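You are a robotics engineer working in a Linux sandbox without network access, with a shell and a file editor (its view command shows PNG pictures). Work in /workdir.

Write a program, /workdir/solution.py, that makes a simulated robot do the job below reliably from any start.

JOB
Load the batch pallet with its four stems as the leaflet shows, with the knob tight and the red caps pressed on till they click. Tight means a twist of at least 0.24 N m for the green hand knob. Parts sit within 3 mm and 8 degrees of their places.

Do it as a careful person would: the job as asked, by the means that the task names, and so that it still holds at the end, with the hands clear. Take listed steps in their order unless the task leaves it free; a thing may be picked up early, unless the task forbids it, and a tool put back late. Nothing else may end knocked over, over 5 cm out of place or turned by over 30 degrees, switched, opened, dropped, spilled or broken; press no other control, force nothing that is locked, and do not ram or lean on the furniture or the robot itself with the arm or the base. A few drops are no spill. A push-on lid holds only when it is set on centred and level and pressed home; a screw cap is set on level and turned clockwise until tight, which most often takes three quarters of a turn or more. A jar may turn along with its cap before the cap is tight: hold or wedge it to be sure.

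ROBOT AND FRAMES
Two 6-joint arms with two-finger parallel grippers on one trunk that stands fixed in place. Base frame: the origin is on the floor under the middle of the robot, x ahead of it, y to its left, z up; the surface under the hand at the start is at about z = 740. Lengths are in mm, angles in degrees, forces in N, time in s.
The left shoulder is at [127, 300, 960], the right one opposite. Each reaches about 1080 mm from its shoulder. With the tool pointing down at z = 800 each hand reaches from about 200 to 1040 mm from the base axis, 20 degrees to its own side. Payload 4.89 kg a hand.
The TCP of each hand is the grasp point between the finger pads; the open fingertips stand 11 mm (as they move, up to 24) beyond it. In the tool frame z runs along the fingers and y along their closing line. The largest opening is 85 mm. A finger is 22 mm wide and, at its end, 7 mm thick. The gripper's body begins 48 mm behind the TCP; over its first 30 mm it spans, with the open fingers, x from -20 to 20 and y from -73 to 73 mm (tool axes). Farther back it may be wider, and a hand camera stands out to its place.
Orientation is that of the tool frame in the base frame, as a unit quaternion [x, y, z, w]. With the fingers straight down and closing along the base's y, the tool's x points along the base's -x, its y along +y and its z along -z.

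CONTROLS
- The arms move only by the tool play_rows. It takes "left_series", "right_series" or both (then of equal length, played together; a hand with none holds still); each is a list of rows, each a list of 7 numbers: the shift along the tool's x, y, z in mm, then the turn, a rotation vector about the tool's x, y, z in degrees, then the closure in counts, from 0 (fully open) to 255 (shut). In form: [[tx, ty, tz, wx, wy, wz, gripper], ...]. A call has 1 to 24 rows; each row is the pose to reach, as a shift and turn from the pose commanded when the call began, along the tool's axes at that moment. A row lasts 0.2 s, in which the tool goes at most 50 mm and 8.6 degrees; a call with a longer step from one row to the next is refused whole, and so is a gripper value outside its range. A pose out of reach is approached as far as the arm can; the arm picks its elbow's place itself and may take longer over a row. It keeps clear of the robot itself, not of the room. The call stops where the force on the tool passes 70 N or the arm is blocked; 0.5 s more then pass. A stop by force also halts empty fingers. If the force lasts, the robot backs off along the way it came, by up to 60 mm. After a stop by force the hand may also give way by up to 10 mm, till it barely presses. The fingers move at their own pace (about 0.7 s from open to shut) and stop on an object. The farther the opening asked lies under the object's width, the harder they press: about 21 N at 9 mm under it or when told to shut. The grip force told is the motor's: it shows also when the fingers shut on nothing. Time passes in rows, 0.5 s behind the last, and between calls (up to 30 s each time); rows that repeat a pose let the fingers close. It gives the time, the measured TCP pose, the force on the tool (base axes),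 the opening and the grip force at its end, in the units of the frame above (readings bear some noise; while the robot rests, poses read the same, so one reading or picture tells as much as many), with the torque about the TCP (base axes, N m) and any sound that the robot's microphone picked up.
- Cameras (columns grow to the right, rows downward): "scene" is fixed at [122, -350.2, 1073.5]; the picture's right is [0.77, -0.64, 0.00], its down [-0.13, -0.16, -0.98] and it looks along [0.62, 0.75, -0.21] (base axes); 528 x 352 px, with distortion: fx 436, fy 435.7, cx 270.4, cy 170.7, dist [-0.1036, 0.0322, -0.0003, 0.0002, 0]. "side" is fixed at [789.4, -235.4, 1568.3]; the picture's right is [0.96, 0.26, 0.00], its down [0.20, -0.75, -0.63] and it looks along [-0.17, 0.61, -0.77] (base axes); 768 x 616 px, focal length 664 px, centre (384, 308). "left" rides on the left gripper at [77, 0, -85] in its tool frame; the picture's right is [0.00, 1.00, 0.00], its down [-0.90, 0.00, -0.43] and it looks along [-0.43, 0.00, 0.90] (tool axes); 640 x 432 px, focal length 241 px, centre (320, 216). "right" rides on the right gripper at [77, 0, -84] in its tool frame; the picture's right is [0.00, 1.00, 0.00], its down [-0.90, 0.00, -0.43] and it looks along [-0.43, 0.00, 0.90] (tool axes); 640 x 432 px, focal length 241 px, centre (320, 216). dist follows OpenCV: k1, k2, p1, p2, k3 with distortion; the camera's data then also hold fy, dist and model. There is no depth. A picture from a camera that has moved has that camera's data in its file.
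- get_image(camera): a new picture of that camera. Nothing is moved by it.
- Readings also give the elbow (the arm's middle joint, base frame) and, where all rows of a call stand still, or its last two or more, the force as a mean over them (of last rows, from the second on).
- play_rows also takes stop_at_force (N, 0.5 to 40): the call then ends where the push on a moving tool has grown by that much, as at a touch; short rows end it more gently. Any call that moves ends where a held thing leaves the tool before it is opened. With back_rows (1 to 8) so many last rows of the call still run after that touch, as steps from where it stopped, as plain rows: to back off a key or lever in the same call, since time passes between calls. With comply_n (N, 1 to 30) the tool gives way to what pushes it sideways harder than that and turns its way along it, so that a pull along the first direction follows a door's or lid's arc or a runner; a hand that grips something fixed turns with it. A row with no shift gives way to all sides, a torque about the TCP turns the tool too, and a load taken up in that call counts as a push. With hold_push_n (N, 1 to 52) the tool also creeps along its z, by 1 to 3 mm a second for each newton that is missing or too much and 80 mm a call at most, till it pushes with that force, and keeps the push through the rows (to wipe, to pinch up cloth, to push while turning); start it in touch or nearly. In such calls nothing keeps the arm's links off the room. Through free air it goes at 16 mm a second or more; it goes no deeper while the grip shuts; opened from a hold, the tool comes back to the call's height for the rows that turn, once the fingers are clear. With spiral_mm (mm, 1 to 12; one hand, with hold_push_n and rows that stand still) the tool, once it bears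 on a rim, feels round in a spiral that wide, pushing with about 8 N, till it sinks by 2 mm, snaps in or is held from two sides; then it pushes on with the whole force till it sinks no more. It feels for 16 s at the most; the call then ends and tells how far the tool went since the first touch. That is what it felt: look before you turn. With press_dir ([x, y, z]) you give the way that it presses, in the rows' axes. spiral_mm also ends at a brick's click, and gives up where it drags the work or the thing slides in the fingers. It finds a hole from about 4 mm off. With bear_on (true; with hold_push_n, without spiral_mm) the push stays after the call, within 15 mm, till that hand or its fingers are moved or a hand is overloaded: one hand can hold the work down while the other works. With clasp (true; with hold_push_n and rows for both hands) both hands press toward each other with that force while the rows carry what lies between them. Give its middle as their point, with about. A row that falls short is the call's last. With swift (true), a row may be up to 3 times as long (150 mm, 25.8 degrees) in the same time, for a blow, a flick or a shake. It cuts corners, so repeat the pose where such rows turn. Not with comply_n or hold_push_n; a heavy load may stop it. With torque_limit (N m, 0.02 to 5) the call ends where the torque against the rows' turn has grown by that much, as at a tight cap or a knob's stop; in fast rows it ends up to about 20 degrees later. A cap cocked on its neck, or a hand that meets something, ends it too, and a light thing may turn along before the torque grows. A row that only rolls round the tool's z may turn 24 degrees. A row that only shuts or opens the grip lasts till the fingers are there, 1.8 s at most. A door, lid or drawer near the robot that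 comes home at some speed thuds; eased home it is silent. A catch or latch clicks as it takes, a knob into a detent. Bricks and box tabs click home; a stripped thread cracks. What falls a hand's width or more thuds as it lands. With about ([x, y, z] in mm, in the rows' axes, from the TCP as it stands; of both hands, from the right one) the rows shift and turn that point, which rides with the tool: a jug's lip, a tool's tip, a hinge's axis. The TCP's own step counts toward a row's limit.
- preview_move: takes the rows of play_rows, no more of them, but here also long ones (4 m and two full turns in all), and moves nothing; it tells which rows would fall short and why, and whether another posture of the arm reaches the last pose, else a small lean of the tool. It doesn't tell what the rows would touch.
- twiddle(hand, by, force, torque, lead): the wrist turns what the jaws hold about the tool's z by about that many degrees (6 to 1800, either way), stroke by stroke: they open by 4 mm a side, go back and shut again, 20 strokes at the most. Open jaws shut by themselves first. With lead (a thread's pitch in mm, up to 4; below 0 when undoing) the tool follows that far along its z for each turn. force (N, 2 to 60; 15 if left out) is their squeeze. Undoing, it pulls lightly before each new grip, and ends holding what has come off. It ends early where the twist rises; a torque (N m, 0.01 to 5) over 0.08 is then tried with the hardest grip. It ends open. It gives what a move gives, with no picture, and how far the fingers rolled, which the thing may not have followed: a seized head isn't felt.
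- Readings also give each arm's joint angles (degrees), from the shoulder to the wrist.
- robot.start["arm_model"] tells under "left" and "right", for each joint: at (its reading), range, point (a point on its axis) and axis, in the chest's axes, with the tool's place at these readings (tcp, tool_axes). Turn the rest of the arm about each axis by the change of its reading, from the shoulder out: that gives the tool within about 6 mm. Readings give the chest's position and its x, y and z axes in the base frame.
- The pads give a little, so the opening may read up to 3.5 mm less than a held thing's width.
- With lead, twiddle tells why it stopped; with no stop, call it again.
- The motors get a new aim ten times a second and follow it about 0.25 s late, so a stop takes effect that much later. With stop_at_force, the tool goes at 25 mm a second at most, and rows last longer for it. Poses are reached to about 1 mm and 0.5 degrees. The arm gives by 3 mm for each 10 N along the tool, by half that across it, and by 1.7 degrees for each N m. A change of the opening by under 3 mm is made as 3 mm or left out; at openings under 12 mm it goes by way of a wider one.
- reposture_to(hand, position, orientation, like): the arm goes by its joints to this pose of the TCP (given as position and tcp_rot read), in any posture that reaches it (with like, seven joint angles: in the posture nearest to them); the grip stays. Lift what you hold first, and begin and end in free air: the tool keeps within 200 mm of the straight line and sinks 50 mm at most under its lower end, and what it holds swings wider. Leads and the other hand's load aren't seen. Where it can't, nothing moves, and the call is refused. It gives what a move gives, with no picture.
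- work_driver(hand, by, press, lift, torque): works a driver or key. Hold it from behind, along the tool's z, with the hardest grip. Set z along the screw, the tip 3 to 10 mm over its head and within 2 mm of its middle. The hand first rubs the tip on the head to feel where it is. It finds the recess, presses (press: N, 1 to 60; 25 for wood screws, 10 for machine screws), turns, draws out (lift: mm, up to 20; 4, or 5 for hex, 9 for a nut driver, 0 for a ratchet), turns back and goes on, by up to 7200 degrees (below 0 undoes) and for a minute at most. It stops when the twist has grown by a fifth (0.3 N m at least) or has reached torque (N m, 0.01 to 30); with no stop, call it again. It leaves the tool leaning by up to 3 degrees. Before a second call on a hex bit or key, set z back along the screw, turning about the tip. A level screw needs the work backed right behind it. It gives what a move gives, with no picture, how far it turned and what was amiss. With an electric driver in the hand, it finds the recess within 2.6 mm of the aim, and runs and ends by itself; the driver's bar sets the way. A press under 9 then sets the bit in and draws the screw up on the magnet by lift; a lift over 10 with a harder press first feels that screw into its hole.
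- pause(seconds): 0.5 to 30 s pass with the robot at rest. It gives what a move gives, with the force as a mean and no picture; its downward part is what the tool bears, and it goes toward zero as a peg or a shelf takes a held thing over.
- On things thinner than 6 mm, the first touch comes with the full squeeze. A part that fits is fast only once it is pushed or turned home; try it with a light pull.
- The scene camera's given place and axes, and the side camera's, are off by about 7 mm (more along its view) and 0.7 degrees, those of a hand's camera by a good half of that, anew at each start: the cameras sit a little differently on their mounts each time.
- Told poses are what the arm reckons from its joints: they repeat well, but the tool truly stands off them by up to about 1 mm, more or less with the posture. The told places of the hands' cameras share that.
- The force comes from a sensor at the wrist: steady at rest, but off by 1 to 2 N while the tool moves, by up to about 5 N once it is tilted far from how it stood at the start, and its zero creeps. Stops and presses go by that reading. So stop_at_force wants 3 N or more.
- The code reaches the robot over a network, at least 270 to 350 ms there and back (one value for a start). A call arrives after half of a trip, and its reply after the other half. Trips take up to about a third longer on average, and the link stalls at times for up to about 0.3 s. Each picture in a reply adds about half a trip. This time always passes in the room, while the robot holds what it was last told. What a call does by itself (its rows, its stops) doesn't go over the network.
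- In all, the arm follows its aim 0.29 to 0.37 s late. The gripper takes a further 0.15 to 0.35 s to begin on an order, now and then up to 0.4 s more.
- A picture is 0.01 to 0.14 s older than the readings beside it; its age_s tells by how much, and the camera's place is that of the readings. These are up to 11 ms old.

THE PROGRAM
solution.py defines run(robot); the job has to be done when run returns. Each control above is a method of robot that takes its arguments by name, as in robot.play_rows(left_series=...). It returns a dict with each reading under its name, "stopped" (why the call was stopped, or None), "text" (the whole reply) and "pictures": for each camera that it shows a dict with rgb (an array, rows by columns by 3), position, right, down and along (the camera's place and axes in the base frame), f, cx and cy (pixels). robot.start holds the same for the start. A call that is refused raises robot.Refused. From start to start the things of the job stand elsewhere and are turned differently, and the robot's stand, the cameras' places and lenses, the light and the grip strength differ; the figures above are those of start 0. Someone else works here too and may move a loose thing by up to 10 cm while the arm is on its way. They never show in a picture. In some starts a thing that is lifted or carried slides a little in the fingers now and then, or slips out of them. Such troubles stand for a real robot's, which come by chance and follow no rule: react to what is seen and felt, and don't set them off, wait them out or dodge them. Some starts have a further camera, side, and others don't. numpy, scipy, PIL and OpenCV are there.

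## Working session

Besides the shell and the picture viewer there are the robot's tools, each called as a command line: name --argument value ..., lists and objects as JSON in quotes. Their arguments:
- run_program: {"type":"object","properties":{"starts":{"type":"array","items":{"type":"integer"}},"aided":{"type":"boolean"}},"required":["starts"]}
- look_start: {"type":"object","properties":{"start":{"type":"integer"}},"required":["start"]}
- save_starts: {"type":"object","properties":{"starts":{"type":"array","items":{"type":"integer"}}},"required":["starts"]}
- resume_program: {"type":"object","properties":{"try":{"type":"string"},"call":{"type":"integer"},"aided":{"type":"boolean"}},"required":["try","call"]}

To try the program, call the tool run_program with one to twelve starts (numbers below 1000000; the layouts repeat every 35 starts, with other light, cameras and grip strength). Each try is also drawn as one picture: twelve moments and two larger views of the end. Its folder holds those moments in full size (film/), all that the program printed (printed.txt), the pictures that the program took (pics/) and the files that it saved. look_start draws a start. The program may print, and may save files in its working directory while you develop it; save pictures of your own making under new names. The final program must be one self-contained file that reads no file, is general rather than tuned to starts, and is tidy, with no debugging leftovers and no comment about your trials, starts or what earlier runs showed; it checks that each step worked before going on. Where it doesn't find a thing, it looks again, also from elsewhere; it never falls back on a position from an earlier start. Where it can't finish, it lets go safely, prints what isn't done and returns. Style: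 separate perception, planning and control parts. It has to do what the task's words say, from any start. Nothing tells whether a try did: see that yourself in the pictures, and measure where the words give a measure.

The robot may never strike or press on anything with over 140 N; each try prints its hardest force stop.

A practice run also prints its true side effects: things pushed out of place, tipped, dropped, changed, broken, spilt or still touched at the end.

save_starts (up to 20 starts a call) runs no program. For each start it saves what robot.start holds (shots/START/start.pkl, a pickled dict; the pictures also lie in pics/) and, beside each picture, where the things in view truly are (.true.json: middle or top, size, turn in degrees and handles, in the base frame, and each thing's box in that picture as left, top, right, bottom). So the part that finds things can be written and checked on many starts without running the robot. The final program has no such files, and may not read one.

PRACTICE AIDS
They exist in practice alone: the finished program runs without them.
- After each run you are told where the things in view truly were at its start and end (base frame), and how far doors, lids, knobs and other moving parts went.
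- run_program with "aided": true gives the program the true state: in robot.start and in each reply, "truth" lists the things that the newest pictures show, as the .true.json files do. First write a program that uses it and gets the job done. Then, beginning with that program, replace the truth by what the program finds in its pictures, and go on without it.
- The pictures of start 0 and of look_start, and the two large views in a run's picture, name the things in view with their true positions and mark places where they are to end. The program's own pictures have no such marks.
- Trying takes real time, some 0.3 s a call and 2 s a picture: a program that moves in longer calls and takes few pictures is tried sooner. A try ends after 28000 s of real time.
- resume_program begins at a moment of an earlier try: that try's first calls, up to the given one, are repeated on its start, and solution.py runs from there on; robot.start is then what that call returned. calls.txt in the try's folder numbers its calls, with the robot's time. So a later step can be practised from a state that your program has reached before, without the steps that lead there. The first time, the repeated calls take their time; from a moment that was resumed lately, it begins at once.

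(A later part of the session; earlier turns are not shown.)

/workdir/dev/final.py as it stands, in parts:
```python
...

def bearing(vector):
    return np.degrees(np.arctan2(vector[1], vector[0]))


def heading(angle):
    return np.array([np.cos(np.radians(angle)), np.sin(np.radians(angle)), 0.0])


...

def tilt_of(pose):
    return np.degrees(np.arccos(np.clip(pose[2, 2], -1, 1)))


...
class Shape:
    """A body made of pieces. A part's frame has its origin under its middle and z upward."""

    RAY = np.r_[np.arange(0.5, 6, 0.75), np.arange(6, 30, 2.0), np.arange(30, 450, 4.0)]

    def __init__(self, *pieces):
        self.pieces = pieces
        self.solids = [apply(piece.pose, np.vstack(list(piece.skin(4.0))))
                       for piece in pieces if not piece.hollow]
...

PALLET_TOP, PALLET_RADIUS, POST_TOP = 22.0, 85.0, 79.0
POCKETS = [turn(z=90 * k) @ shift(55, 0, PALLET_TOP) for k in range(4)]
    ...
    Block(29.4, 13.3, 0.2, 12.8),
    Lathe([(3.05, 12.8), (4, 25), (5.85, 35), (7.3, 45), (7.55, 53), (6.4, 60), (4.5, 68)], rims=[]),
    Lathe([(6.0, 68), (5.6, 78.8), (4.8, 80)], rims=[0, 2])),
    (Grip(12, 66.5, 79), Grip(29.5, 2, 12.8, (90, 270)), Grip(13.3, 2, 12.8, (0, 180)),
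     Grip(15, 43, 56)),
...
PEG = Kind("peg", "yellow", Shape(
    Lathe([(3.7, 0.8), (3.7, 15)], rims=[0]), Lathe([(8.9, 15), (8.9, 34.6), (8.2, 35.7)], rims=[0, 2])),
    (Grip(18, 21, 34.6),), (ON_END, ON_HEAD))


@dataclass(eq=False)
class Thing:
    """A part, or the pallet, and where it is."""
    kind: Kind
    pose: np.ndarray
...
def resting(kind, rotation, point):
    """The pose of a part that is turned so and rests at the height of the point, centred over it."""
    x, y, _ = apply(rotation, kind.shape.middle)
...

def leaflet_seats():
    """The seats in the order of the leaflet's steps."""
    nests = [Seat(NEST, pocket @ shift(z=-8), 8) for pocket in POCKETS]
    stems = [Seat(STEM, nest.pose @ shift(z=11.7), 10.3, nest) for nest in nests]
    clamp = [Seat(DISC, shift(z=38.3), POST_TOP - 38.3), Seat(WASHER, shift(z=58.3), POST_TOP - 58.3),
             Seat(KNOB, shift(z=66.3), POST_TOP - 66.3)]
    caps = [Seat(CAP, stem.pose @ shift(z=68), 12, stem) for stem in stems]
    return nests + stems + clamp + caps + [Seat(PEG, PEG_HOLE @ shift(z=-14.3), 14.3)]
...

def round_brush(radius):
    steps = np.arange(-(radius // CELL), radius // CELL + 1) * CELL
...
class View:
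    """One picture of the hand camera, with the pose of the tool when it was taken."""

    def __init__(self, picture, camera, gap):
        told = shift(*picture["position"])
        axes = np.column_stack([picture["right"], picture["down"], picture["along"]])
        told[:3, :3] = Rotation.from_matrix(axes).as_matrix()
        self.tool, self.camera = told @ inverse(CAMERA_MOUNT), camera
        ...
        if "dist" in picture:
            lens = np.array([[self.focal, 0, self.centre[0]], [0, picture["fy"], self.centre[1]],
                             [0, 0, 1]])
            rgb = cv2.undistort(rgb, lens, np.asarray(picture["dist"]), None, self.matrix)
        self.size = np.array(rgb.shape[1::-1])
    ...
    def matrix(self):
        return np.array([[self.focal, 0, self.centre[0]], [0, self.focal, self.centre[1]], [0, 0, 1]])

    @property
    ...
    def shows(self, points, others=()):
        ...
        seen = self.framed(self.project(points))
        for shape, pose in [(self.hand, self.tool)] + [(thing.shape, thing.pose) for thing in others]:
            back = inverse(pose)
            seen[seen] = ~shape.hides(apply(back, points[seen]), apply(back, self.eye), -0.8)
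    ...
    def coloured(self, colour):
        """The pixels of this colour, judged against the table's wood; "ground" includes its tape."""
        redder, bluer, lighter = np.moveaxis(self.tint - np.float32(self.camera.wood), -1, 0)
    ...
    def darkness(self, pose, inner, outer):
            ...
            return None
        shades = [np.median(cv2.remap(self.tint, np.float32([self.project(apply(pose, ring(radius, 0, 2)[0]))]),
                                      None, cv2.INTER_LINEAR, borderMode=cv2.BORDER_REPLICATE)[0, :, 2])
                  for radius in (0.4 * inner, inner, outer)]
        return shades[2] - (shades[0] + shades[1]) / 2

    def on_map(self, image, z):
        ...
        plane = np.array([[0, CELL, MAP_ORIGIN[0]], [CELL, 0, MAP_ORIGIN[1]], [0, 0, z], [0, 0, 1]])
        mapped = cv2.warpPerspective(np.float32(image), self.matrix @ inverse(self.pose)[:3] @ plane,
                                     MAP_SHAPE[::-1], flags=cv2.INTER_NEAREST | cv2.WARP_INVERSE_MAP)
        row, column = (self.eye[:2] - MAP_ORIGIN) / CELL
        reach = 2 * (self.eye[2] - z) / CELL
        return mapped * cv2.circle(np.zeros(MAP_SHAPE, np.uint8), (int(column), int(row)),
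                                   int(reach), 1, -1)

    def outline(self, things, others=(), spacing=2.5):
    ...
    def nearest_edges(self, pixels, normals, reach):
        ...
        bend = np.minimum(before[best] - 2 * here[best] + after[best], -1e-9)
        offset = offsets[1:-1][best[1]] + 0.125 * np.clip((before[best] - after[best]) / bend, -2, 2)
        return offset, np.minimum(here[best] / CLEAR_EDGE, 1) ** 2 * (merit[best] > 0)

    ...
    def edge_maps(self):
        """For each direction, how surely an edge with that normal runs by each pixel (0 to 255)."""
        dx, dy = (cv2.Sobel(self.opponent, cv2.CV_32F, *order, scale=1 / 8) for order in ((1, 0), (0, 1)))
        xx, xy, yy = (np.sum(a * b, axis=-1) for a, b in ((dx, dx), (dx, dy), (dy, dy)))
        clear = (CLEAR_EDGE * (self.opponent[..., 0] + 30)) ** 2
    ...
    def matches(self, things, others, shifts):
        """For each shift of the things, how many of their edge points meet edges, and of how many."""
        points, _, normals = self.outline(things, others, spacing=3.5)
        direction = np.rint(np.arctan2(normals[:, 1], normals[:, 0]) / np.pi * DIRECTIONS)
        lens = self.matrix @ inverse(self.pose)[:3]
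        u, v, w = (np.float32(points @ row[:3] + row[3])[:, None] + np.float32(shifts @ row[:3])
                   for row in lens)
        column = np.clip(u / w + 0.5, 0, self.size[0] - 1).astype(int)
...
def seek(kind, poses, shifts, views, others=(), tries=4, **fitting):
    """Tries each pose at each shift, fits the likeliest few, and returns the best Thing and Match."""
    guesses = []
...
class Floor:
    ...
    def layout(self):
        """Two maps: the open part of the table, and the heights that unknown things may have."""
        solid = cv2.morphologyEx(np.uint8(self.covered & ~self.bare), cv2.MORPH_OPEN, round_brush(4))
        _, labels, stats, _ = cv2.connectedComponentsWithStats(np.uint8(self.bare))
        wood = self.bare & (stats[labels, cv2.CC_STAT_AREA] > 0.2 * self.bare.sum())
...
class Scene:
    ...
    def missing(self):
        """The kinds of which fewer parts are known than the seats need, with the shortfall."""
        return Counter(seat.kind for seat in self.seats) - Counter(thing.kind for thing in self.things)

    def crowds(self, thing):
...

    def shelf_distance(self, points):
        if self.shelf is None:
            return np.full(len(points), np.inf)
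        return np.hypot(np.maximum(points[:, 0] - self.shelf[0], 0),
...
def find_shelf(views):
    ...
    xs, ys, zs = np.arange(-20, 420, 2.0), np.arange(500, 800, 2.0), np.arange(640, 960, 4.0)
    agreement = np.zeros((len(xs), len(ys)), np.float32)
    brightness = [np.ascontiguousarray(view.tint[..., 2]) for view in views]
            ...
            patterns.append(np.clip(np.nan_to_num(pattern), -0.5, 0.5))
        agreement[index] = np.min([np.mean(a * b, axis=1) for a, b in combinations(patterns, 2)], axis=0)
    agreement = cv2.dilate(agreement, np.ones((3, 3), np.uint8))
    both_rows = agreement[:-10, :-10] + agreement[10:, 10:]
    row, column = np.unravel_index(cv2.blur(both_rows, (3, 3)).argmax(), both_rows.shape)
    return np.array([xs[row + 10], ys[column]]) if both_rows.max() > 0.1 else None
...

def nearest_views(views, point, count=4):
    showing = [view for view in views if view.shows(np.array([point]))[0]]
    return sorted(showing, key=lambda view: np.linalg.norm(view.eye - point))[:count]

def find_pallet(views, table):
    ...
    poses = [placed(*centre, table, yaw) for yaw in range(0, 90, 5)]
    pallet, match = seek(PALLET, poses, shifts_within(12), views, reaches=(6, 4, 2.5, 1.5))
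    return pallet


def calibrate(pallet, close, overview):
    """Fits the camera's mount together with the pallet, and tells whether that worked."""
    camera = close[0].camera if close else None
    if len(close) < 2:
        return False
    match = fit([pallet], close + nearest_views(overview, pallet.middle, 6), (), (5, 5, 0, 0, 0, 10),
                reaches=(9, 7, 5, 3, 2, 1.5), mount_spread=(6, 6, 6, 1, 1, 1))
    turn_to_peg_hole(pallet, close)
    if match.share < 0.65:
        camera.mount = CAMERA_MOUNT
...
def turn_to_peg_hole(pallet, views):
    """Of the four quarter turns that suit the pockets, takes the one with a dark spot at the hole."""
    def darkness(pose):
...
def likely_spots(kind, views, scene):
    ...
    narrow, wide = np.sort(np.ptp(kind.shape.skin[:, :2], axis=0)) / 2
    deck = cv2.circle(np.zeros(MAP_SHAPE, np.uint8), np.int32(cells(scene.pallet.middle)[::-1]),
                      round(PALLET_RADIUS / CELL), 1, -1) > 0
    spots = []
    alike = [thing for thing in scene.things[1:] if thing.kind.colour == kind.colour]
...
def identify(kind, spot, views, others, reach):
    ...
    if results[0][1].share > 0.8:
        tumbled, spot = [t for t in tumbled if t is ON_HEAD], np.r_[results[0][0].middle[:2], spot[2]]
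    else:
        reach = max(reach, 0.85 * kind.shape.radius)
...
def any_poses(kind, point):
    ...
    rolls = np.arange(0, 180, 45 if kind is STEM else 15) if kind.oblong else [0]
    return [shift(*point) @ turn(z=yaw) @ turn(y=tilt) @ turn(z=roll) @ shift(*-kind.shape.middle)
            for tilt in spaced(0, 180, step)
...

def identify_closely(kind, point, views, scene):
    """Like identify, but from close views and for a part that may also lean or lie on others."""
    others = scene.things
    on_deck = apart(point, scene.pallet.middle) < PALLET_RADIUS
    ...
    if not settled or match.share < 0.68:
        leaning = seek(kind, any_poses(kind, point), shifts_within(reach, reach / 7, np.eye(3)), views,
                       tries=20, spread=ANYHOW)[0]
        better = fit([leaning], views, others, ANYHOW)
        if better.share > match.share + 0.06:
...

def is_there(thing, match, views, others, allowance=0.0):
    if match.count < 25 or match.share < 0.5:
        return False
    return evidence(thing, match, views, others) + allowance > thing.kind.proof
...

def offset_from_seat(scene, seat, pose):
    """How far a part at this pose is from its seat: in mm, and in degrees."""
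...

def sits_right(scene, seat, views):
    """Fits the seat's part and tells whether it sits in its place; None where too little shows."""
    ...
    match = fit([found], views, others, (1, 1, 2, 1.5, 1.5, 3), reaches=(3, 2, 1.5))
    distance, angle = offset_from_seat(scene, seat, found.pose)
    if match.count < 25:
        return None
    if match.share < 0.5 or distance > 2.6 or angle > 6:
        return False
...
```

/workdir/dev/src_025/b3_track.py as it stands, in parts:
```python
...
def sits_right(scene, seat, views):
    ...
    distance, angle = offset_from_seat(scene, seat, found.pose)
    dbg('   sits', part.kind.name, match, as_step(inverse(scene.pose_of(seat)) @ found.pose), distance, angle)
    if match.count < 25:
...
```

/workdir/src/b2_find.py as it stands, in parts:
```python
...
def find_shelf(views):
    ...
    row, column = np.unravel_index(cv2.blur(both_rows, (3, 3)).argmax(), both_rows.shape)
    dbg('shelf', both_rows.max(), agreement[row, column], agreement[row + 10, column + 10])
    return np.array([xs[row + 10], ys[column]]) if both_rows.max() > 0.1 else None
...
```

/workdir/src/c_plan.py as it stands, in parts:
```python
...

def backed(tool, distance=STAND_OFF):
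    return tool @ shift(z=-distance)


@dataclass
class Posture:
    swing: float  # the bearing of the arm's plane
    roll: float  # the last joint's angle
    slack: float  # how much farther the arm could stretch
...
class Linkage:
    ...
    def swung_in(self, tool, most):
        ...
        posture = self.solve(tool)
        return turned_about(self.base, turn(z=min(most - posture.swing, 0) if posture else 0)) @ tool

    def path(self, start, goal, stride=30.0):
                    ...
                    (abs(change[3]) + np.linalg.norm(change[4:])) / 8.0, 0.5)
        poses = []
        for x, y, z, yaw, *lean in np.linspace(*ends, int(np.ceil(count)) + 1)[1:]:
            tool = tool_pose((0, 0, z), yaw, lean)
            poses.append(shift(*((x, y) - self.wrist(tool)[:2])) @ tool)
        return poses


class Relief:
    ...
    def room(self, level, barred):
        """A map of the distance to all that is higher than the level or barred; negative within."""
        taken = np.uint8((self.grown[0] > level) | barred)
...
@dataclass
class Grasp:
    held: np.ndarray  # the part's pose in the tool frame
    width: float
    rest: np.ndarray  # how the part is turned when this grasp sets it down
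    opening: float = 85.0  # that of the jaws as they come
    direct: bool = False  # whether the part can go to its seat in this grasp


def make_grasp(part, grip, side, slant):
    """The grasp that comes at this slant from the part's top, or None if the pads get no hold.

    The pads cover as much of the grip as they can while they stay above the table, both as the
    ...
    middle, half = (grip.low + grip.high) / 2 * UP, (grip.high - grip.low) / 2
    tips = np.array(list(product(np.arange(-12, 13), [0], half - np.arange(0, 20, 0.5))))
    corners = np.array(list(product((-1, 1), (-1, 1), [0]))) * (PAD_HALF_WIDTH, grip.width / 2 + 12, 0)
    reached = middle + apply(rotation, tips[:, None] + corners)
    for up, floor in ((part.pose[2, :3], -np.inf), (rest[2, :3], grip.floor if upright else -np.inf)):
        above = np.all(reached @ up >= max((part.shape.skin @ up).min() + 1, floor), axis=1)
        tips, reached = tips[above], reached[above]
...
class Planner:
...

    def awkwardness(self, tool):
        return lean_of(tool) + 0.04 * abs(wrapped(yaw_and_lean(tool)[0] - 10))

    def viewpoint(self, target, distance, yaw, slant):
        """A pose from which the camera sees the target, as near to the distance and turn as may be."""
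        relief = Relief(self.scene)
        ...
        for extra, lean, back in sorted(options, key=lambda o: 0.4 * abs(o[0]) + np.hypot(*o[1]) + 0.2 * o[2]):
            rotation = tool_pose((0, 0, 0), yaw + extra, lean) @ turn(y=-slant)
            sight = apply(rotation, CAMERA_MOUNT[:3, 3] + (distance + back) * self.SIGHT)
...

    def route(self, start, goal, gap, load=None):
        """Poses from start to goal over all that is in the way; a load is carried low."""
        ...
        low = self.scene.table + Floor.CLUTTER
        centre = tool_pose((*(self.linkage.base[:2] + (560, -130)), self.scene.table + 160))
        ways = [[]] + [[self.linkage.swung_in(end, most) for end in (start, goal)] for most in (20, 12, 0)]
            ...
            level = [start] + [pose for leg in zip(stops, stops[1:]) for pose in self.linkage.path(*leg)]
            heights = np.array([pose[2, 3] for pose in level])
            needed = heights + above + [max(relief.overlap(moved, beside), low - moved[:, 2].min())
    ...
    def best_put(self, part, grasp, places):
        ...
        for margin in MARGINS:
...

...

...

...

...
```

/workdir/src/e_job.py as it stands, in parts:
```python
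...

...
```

```bash
cd /workdir; cat > dev/e1.py <<'E'
exec(open('/workdir/dev/ed.py').read())
# ---- geometry
sub(A,'''    Lathe([(3.05, 12.8), (4, 25), (5.85, 35), (7.3, 45), (7.55, 53), (6.4, 60), (4.5, 68)], rims=[]),
''','''    Lathe([(3.05, 12.8), (4, 25), (5.85, 35), (7.3, 45), (7.55, 53), (6.4, 60), (4.5, 68)],
          rims=[]),
''')
sub(A,'''    Lathe([(3.7, 0.8), (3.7, 15)], rims=[0]), Lathe([(8.9, 15)''','''    Lathe([(3.7, 0.8), (3.7, 15)], rims=[0]),
    Lathe([(8.9, 15)''')
between(A,'''    """The pose of a part that is turned so and rests''','''

@dataclass(eq=False)
class Seat''','''    """The pose of a part that is turned so and rests on the point, with its middle over it."""
    x, y, _ = apply(rotation, kind.shape.middle)
    z = apply(rotation, kind.shape.skin)[:, 2].min()
    return shift(*np.subtract(point, (x, y, z))) @ rotation
''')
between(A,'    clamp = [Seat(DISC','    caps = [','''    clamp = [Seat(kind, shift(z=height), POST_TOP - height)
             for kind, height in ((DISC, 38.3), (WASHER, 58.3), (KNOB, 66.3))]
''')
sub(A,'''def leaflet_seats():
    """The seats in the order of the leaflet's steps."""''','''def leaflet_seats():
    """The seats in the leaflet's order: nests, stems, disc, washer, knob, caps and peg."""''')
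sub(A,'''PALLET_TOP, PALLET_RADIUS, POST_TOP =''','''# The parts' own dimensions. Where they stand is always found from pictures.
PALLET_TOP, PALLET_RADIUS, POST_TOP =''')
sub(A,'''def bearing(vector):
''','''def bearing(vector):
    """The vector's direction as seen from above."""
''')
sub(A,'''def heading(angle):
''','''def heading(angle):
    """The level unit vector with this bearing."""
''')
sub(A,'''def tilt_of(pose):
''','''def tilt_of(pose):
    """The angle between the pose's z axis and the vertical."""
''')
sub(A,'''    """A body made of pieces. A part's frame has its origin under its middle and z upward."""

    RAY = np.r_''','''    """A body made of pieces. A part's frame has its origin under its middle and z upward.

    Each piece gives the depth of points in it, points on its skin, and its edges from an eye.
    """

    # The stations along a line of sight at which it is tested.
    RAY = np.r_''')

# ---- views
sub(B,'''        return np.array([[self.focal, 0, self.centre[0]], [0, self.focal, self.centre[1]], [0, 0, 1]])
''','''        cx, cy = self.centre
        return np.array([[self.focal, 0, cx], [0, self.focal, cy], [0, 0, 1]])
''')
sub(B,'''            lens = np.array([[self.focal, 0, self.centre[0]], [0, picture["fy"], self.centre[1]],
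                             [0, 0, 1]])
''','''            lens = self.matrix
            lens[1, 1] = picture["fy"]
''')
sub(B,'''    """One picture of the hand camera, with the pose of the tool when it was taken."""
''','''    """One picture of the hand camera, with the pose of the tool when it was taken.

    Edges are found in its opponent colours. Colours are judged by its tint: the logarithms of
    red over green, of blue over green and of the brightness.
    """
''')
sub(B,'''        for shape, pose in [(self.hand, self.tool)] + [(thing.shape, thing.pose) for thing in others]:
''','''        bodies = [(self.hand, self.tool)] + [(thing.shape, thing.pose) for thing in others]
        for shape, pose in bodies:
''')
sub(B,'''"""The pixels of this colour, judged against the table's wood; "ground" includes its tape."""''','''"""The pixels of this colour, judged against the table's wood; "ground" is wood or tape."""''')
between(B,'        shades = [np.median(cv2.remap(self.tint','        return shades[2]','''        shades = []
        for radius in (0.4 * inner, inner, outer):
            pixels = np.float32([self.project(apply(pose, ring(radius, 0, 2)[0]))])
            tints = cv2.remap(self.tint, pixels, None, cv2.INTER_LINEAR,
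                              borderMode=cv2.BORDER_REPLICATE)
            shades.append(np.median(tints[0, :, 2]))
''')
between(B,'        mapped = cv2.warpPerspective(','        row, column = (self.eye','''        to_pixels = self.matrix @ inverse(self.pose)[:3] @ plane
        mapped = cv2.warpPerspective(np.float32(image), to_pixels, MAP_SHAPE[::-1],
                                     flags=cv2.INTER_NEAREST | cv2.WARP_INVERSE_MAP)
''')
sub(B,'''        row, column = (self.eye[:2] - MAP_ORIGIN) / CELL
        reach = 2 * (self.eye[2] - z) / CELL
        return mapped * cv2.circle(np.zeros(MAP_SHAPE, np.uint8), (int(column), int(row)),
                                   int(reach), 1, -1)
''','''        return mapped * map_circle(self.eye, 2 * (self.eye[2] - z))
''')
sub(B,'''def round_brush(radius):''','''def map_circle(centre, radius):
    """A map that marks the cells within the radius of the centre."""
    row, column = (centre[:2] - MAP_ORIGIN) / CELL
    blank = np.zeros(MAP_SHAPE, np.uint8)
    return cv2.circle(blank, (round(column), round(row)), round(max(radius, 0) / CELL), 1, -1) > 0


def round_brush(radius):''')
sub(F,'''    deck = cv2.circle(np.zeros(MAP_SHAPE, np.uint8), np.int32(cells(scene.pallet.middle)[::-1]),
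                      round(PALLET_RADIUS / CELL), 1, -1) > 0
''','''    deck = map_circle(scene.pallet.middle, PALLET_RADIUS)
''')
sub(B,'''        offset = offsets[1:-1][best[1]] + 0.125 * np.clip((before[best] - after[best]) / bend, -2, 2)
''','''        fraction = 0.125 * np.clip((before[best] - after[best]) / bend, -2, 2)
        offset = offsets[1:-1][best[1]] + fraction
''')
sub(B,'''cv2.CV_32F, *order, scale=1 / 8) for order in ((1, 0), (0, 1)))''','''cv2.CV_32F, *order, scale=1 / 8)
                  for order in ((1, 0), (0, 1)))''')
sub(B,'''"""For each shift of the things, how many of their edge points meet edges, and of how many."""''','''"""For each shift of the things, how many of their edge points meet edges, of how many."""''')
sub(B,'''"""Tries each pose at each shift, fits the likeliest few, and returns the best Thing and Match."""''','''"""Tries each pose at each shift, fits the likeliest few; returns the best Thing and Match."""''')

# ---- finding
sub(F,'''        solid = cv2.morphologyEx(np.uint8(self.covered & ~self.bare), cv2.MORPH_OPEN, round_brush(4))
''','''        never_bare = np.uint8(self.covered & ~self.bare)
        solid = cv2.morphologyEx(never_bare, cv2.MORPH_OPEN, round_brush(4))
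''')
sub(F,'''        return Counter(seat.kind for seat in self.seats) - Counter(thing.kind for thing in self.things)
''','''        needed = Counter(seat.kind for seat in self.seats)
        return needed - Counter(thing.kind for thing in self.things)
''')
sub(F,'''        agreement[index] = np.min([np.mean(a * b, axis=1) for a, b in combinations(patterns, 2)], axis=0)
    agreement = cv2.dilate(agreement, np.ones((3, 3), np.uint8))
    both_rows = agreement[:-10, :-10] + agreement[10:, 10:]
''','''        accord[index] = np.min([np.mean(a * b, axis=1) for a, b in combinations(patterns, 2)], 0)
    accord = cv2.dilate(accord, np.ones((3, 3), np.uint8))
    both_rows = accord[:-10, :-10] + accord[10:, 10:]
''')
sub(F,'    agreement = np.zeros((len(xs), len(ys)), np.float32)','    accord = np.zeros((len(xs), len(ys)), np.float32)')
sub(F,"dbg('shelf', both_rows.max(), agreement[row, column], agreement[row + 10, column + 10])","dbg('shelf', both_rows.max(), accord[row, column], accord[row + 10, column + 10])")
sub(F,'''    pallet, match = seek(PALLET, poses, shifts_within(12), views, reaches=(6, 4, 2.5, 1.5))
    dbg('pallet', roundness.max(), match)
    return pallet
''','''    return seek(PALLET, poses, shifts_within(12), views, reaches=(6, 4, 2.5, 1.5))[0]
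''')
sub(F,'''    camera = close[0].camera if close else None
    if len(close) < 2:
        return False
    match = fit([pallet], close + nearest_views(overview, pallet.middle, 6), (), (5, 5, 0, 0, 0, 10),
                reaches=(9, 7, 5, 3, 2, 1.5), mount_spread=(6, 6, 6, 1, 1, 1))
''','''    if len(close) < 2:
        return False
    camera, views = close[0].camera, close + nearest_views(overview, pallet.middle, 6)
    match = fit([pallet], views, spread=(5, 5, 0, 0, 0, 10), reaches=(9, 7, 5, 3, 2, 1.5),
                mount_spread=(6, 6, 6, 1, 1, 1))
''')
sub(F,'''"""Of the four quarter turns that suit the pockets, takes the one with a dark spot at the hole."""''','''"""Of the four quarter turns that suit the pockets, takes the one that is dark at the hole."""''')
sub(F,'''        tumbled, spot = [t for t in tumbled if t is ON_HEAD], np.r_[results[0][0].middle[:2], spot[2]]
''','''        tumbled = [tumble for tumble in tumbled if tumble is ON_HEAD]
        spot = np.r_[results[0][0].middle[:2], spot[2]]
''')
between(F,'    return [shift(*point) @ turn(z=yaw) @ turn(y=tilt)','''

def identify_closely''','''    poses = []
    for tilt in spaced(0, 180, step):
        yaws = spaced(0, 360, step / max(np.sin(np.radians(tilt)), 0.01))[1:]
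        poses += [placed(*point, yaw) @ turn(y=tilt) @ turn(z=roll) @ shift(*-kind.shape.middle)
                  for yaw, roll in product(yaws, rolls)]
    return poses
''')
sub(F,'''        leaning = seek(kind, any_poses(kind, point), shifts_within(reach, reach / 7, np.eye(3)), views,
                       tries=20, spread=ANYHOW)[0]
''','''        shifts = shifts_within(reach, reach / 7, np.eye(3))
        leaning = seek(kind, any_poses(kind, point), shifts, views, tries=20, spread=ANYHOW)[0]
''')
sub(F,'''def is_there(thing, match, views, others, allowance=0.0):
''','''def is_there(thing, match, views, others, allowance=0.0):
    """Tells whether a fitted part is proven; an allowance is made for one that is expected."""
''')
sub(F,'''def nearest_views(views, point, count=4):
''','''def nearest_views(views, point, count=4):
    """The nearest of the views that show the point."""
''')
sub(F,'''    def shelf_distance(self, points):
''','''    def shelf_distance(self, points):
        """The level distance from each point to the shelf."""
''')

# ---- planning
sub(P,'''        return turned_about(self.base, turn(z=min(most - posture.swing, 0) if posture else 0)) @ tool
''','''        angle = min(most - posture.swing, 0) if posture else 0
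        return turned_about(self.base, turn(z=angle)) @ tool
''')
between(P,'    corners = np.array(list(product((-1, 1), (-1, 1), [0])))','        above = np.all(','''    corners = list(product((-PAD_HALF_WIDTH, PAD_HALF_WIDTH), (-outside, outside), [0]))
    reached = middle + apply(rotation, tips[:, None] + corners)
    floors = -np.inf, grip.floor if upright else -np.inf
    for up, floor in zip((part.pose[2, :3], rest[2, :3]), floors):
''')
sub(P,'''    tips = np.array(list(product(np.arange(-12, 13), [0], half - np.arange(0, 20, 0.5))))
''','''    tips = np.array(list(product(np.arange(-12, 13), [0], half - np.arange(0, 20, 0.5))))
    outside = grip.width / 2 + 12
''')
between(P,'''        """A pose from which the camera sees the target''','''            rotation = tool_pose((0, 0, 0), yaw + extra''','''        """A pose from which the camera sees the target, as near as may be to distance and yaw.

        The jaws can open and shut there.
        """
        def cost(extra, lean, back):
            return 0.4 * abs(extra) + np.hypot(*lean) + 0.2 * back

        relief = Relief(self.scene)
        options = product(range(-180, 180, 20), self.LEANS, range(0, int(FAR - distance) + 1, 35))
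        for extra, lean, back in sorted(options, key=lambda option: cost(*option)):
''')
between(P,'        centre = tool_pose((*(self.linkage.base[:2] + (560, -130))','            heights = np.array(','''        for stops in self.detours(start, goal):
            level = [start]
            for leg in zip(stops, stops[1:]):
                level += self.linkage.path(*leg)
''')
sub(P,'''    def route(self, start, goal, gap, load=None):''','''    def detours(self, start, goal):
        """Lists of stops from start to goal: straight first, then ever farther from the shelf."""
        def swung_in(most):
            return [self.linkage.swung_in(end, most) for end in (start, goal)]

        centre = tool_pose((*(self.linkage.base[:2] + (560, -130)), self.scene.table + 160))
        first, last = swung_in(12)
        ways = [], swung_in(20), [first, last], swung_in(0), [first, centre, last]
        return [[start, *way, goal] for way in ways]

    def route(self, start, goal, gap, load=None):''')
sub(P,'''        yaws = range(0, 360, 180 if part.kind.oblong else 5)
        return self.best_put(part, grasp, [[self.scene.pose_of(seat) @ turn(z=yaw) for yaw in yaws]])
''','''        """The pose in which the grasp can put the part into the seat, or None."""
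        pose, yaws = self.scene.pose_of(seat), range(0, 360, 180 if part.kind.oblong else 5)
        return self.best_put(part, grasp, [[pose @ turn(z=yaw) for yaw in yaws]])
''')
sub(P,'''            tool = self.scene.pose_of(seat) @ tipped(corner, 0, seat.way_in) @ spin @ inverse(grasp.held)
''','''            stem = self.scene.pose_of(seat) @ tipped(corner, 0, seat.way_in) @ spin
            tool = stem @ inverse(grasp.held)
''')
sub(P,'''"""Where the grasp can put the part down; a lying one so that it can be stood up from there."""''','''"""Where the grasp can put the part down; a lying one so that it can then be stood up."""''')
sub(P,'''            tool = tool_pose(place[:3, 3] + 30 * (UP + heading(way)), way, 45 * heading(way + 90)[:2])
''','''            point = place[:3, 3] + 30 * (UP + heading(way))
            tool = tool_pose(point, way, 45 * heading(way + 90)[:2])
''')
sub(P,'''                rank = 3 if lying else 2 if index or (slant and part.kind is KNOB) else int(slant != 0)
''','''                suits_seat = index == 0 and not (slant and part.kind is KNOB)
                rank = 3 if lying else int(slant != 0) if suits_seat else 2
''')
sub(P,'''            if not grasp or not self.has_room(relief, part.pose @ inverse(grasp.held), opening, margin):
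                continue
''','''            if not (grasp and self.has_room(relief, grasp.tool_for(part.pose), opening, margin)):
                continue
''')
sub(P,'''                puts[key] = self.onto_seat(part, grasp, seat) if direct else self.onto_table(part, grasp)
''','''                puts[key] = (self.onto_seat(part, grasp, seat) if direct
                             else self.onto_table(part, grasp))
''')
sub(P,'''            if self.has_room(whole, tool, 0, 2) and all(self.has_room(others, pose, 0, 2) for pose in track):
''','''            if (self.has_room(whole, tool, 0, 2)
                    and all(self.has_room(others, pose, 0, 2) for pose in track)):
''')
sub(P,'''    direct: bool = False  # whether the part can go to its seat in this grasp
''','''    direct: bool = False  # whether the part can go to its seat in this grasp

    def tool_for(self, pose):
        """The tool's pose when the part is at this one."""
        return pose @ inverse(self.held)
''')
sub(P,'''            tool = stem @ inverse(grasp.held)
''','''            tool = grasp.tool_for(stem)
''')
sub(P,'''        relief, back = Relief(self.scene, [part]), inverse(grasp.held)
        for margin in MARGINS:
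            for group in places:
                for place in sorted(group, key=lambda pose: self.awkwardness(pose @ back)):
                    if self.has_room(relief, place @ back, grasp.width + RELEASE, margin):
                        return place
''','''        relief = Relief(self.scene, [part])
        for margin, group in product(MARGINS, places):
            for place in sorted(group, key=lambda pose: self.awkwardness(grasp.tool_for(pose))):
                if self.has_room(relief, grasp.tool_for(place), grasp.width + RELEASE, margin):
                    return place
''')
sub(P,'''"""Of the poses that the part may end in, the one that suits the hand best, or None."""''','''"""Of groups of poses for the part, the first with room that suits the hand, or None."""''')
sub(P,'''    def awkwardness(self, tool):
''','''    @staticmethod
    def awkwardness(tool):
        """A cost that is least for a plumb hand with its camera toward the robot."""
''')
sub(P,'''        """A map of the distance to all that is higher than the level or barred; negative within."""''','''        """A map of the distance to all that is barred or above the level; negative within it."""''')
sub(P,'''def backed(tool, distance=STAND_OFF):
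''','''def backed(tool, distance=STAND_OFF):
    """The tool drawn back along its fingers."""
''')
sub(P,'''class Posture:
''','''class Posture:
    """How the arm stands."""
''')
sub(P,'''class Grasp:
''','''class Grasp:
    """A way to hold a part."""
''')

# ---- the job
sub(J,'''CAP_PUSHES, TIP_PUSH = (23.0, 30.0), 38.0  # on a cap that is held, and with the fingertips on its top
''','''CAP_PUSHES = (23.0, 30.0)  # on a cap that is held by its sides
TIP_PUSH = 38.0  # with the fingertips on a cap's top
''')
sub(J,'''            if pose is not None and self.planner.route(self.hand.aim, pose, self.hand.gap) is not None:
''','''            if pose is not None and self.planner.route(self.hand.aim, pose, self.hand.gap):
''')
sub(J,'''"""Views of the whole station, row by row from the front, so that the back is known in time."""''','''"""Views of the whole station, from the front on, so that its back is known in time."""''')
sub(J,'''"""Views the point closely from all round, and adds a part that is there, however it lies."""''','''"""Views the point closely from all round, and adds a part found there, however it lies."""''')
sub(J,'''"""Finds missing parts in the views; those in doubt, or that may have fallen, are studied."""''','''"""Finds missing parts in the views, and studies those in doubt or that may have fallen."""''')
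sub(J,'''        for seat, part in product(scene.seats, list(scene.loose)):
            if (part.kind is seat.kind and not seat.part and (not seat.base or seat.base.part)
                    and part is not self.load and offset_from_seat(scene, seat, part.pose)[0] < 2.5):
                self.enter(seat, part)
''','''        for seat, part in product(scene.seats, list(scene.loose)):
            free = not seat.part and (not seat.base or seat.base.part)
            if free and part.kind is seat.kind and offset_from_seat(scene, seat, part.pose)[0] < 2.5:
                self.enter(seat, part)
''')
sub(J,'''            fingers = hand_shape(round(hand.gap)).skin
            self.scene.floor.mark(apply(hand.pose, fingers[fingers[:, 2] > fingertip(hand.gap) - 5]),
                                  self.scene.table)
''','''            fingers = hand_shape(round(hand.gap)).skin
            tips = fingers[fingers[:, 2] > fingertip(hand.gap) - 5]
            self.scene.floor.mark(apply(hand.pose, tips), self.scene.table)
''')
sub(J,'''"""Dips a corner of the stem's foot in, slides it to the walls, and rights it as it sinks."""''','''"""Dips a corner of the stem's foot in, slides it to the walls and rights it as it sinks."""''')
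s=open(J).read()
import re
for a,b in (('part.pose @ inverse(grasp.held)','grasp.tool_for(part.pose)'),('seat.grasp.tool_for(part.pose)','grasp.tool_for(seat.part.pose)'),('place @ inverse(self.grasp.held)','self.grasp.tool_for(place)'),('scene.pose_of(seat) @ local @ spin @ inverse(self.grasp.held)','self.grasp.tool_for(scene.pose_of(seat) @ local @ spin)')):
    print(a,s.count(a)); s=s.replace(a,b)
open(J,'w').write(s)
E
python3 dev/e1.py;  awk 'length>100 {print FILENAME": "FNR": "length": "$0}' src/*.py | grep -v "dbg(" | cut -c5-200; sed -n '/^def make_grasp/,/^def tipped/p;/def route/,/def best_put/p' src/c_plan.py
```

```text
part.pose @ inverse(grasp.held) 4
seat.grasp.tool_for(part.pose) 1
place @ inverse(self.grasp.held) 2
scene.pose_of(seat) @ local @ spin @ inverse(self.grasp.held) 1
e_job.py: 143: 101:             if free and part.kind is seat.kind and offset_from_seat(scene, seat, part.pose)[0] < 2.5:
def make_grasp(part, grip, side, slant):
    """The grasp that comes at this slant from the part's top, or None if the pads get no hold.

    The pads cover as much of the grip as they can while they stay above the table, both as the
    part lies now and as it will be set down.
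    """
    rotation = turn(z=side) @ turn(y=slant) @ FINGERS_DOWN
    upright = abs(slant) <= STEEPEST_LEAN
    rest = np.eye(4) if upright else turn(y=-90 * np.sign(slant)) @ turn(z=-side)
    middle, half = (grip.low + grip.high) / 2 * UP, (grip.high - grip.low) / 2
    tips = np.array(list(product(np.arange(-12, 13), [0], half - np.arange(0, 20, 0.5))))
    outside = grip.width / 2 + 12
    corners = list(product((-PAD_HALF_WIDTH, PAD_HALF_WIDTH), (-outside, outside), [0]))
    reached = middle + apply(rotation, tips[:, None] + corners)
    floors = -np.inf, grip.floor if upright else -np.inf
    for up, floor in zip((part.pose[2, :3], rest[2, :3]), floors):
        above = np.all(reached @ up >= max((part.shape.skin @ up).min() + 1, floor), axis=1)
        tips, reached = tips[above], reached[above]
    axis = np.linspace(-half, half, 15)[:, None] * rotation[2, :3] - tips[:, None]
    inside = np.clip(np.minimum(PAD_HALF_WIDTH - abs(axis[..., 0]), -axis[..., 2]), 0, 3)
    cover = inside.mean(axis=1) / 3 * 2 * half - 0.05 * abs(tips[:, 0])
    if not len(cover) or cover.max() < 2.0:
        return None
    tool = shift(*middle) @ rotation @ shift(*tips[cover.argmax()] - fingertip(grip.width) * UP)
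    if hand_shape(round(grip.width)).depth(apply(inverse(tool), part.shape.skin)).max() > 0.7:
        return None
    return Grasp(inverse(tool), grip.width, rest)


def tipped(corner, aside, height, share=1.0):
    def route(self, start, goal, gap, load=None):
        """Poses from start to goal over all that is in the way; a load is carried low."""
        relief = Relief(self.scene, [load] if load else [])
        points = np.vstack([hand_shape(round(gap)).skin, HAND_BODY.skin])[::3]
        if load:
            points = np.vstack([points, apply(inverse(start) @ load.pose, load.shape.skin)])
        beside, above = (16, 14) if load else (30, 25)
        low = self.scene.table + Floor.CLUTTER
        for stops in self.detours(start, goal):
            level = [start]
            for leg in zip(stops, stops[1:]):
                level += self.linkage.path(*leg)
            heights = np.array([pose[2, 3] for pose in level])
            needed = heights + above + [max(relief.overlap(moved, beside), low - moved[:, 2].min())
                                        for moved in (apply(pose, points) for pose in level)]
            steps = abs(np.subtract.outer(*[np.arange(len(level))] * 2))
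            needed = np.max(needed - 25 * np.maximum(steps - 1, 0), axis=1)
            poses = [raised(pose, max(lift, 0)) for pose, lift in zip(level, needed - heights)]
            if all(self.reaches(pose, spare=0) for pose in poses[2:]):
                return poses[:1] + poses + poses[-1:] + [goal]
        return None

    def best_put(self, part, grasp, places):
```

```bash
cd /workdir; cat > dev/e1.py <<'E'
exec(open('/workdir/dev/ed.py').read())
between(T,'def offset_from_seat(','def sits_right(','''def in_seat(scene, seat, pose):
    """Tells whether a part at this pose is in its place, with a little to spare."""
    local, middle = inverse(scene.pose_of(seat)) @ pose, seat.kind.shape.middle
    twist = abs(wrapped(bearing(local[:3, 0]), 180)) if seat.kind.oblong else 0
    return np.linalg.norm(apply(local, middle) - middle) < 2.6 and max(tilt_of(local), twist) < 6


''')
sub(T,'''    distance, angle = offset_from_seat(scene, seat, found.pose)
''','')
sub(T,', distance, angle)',')')
sub(T,'if match.share < 0.5 or distance > 2.6 or angle > 6:','if match.share < 0.5 or not in_seat(scene, seat, found.pose):')
sub(J,'offset_from_seat(scene, seat, part.pose)[0] < 2.5','in_seat(scene, seat, part.pose)')
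E
python3 dev/e1.py; ./build.sh src/e_job.py
```

```text
(no output)
```

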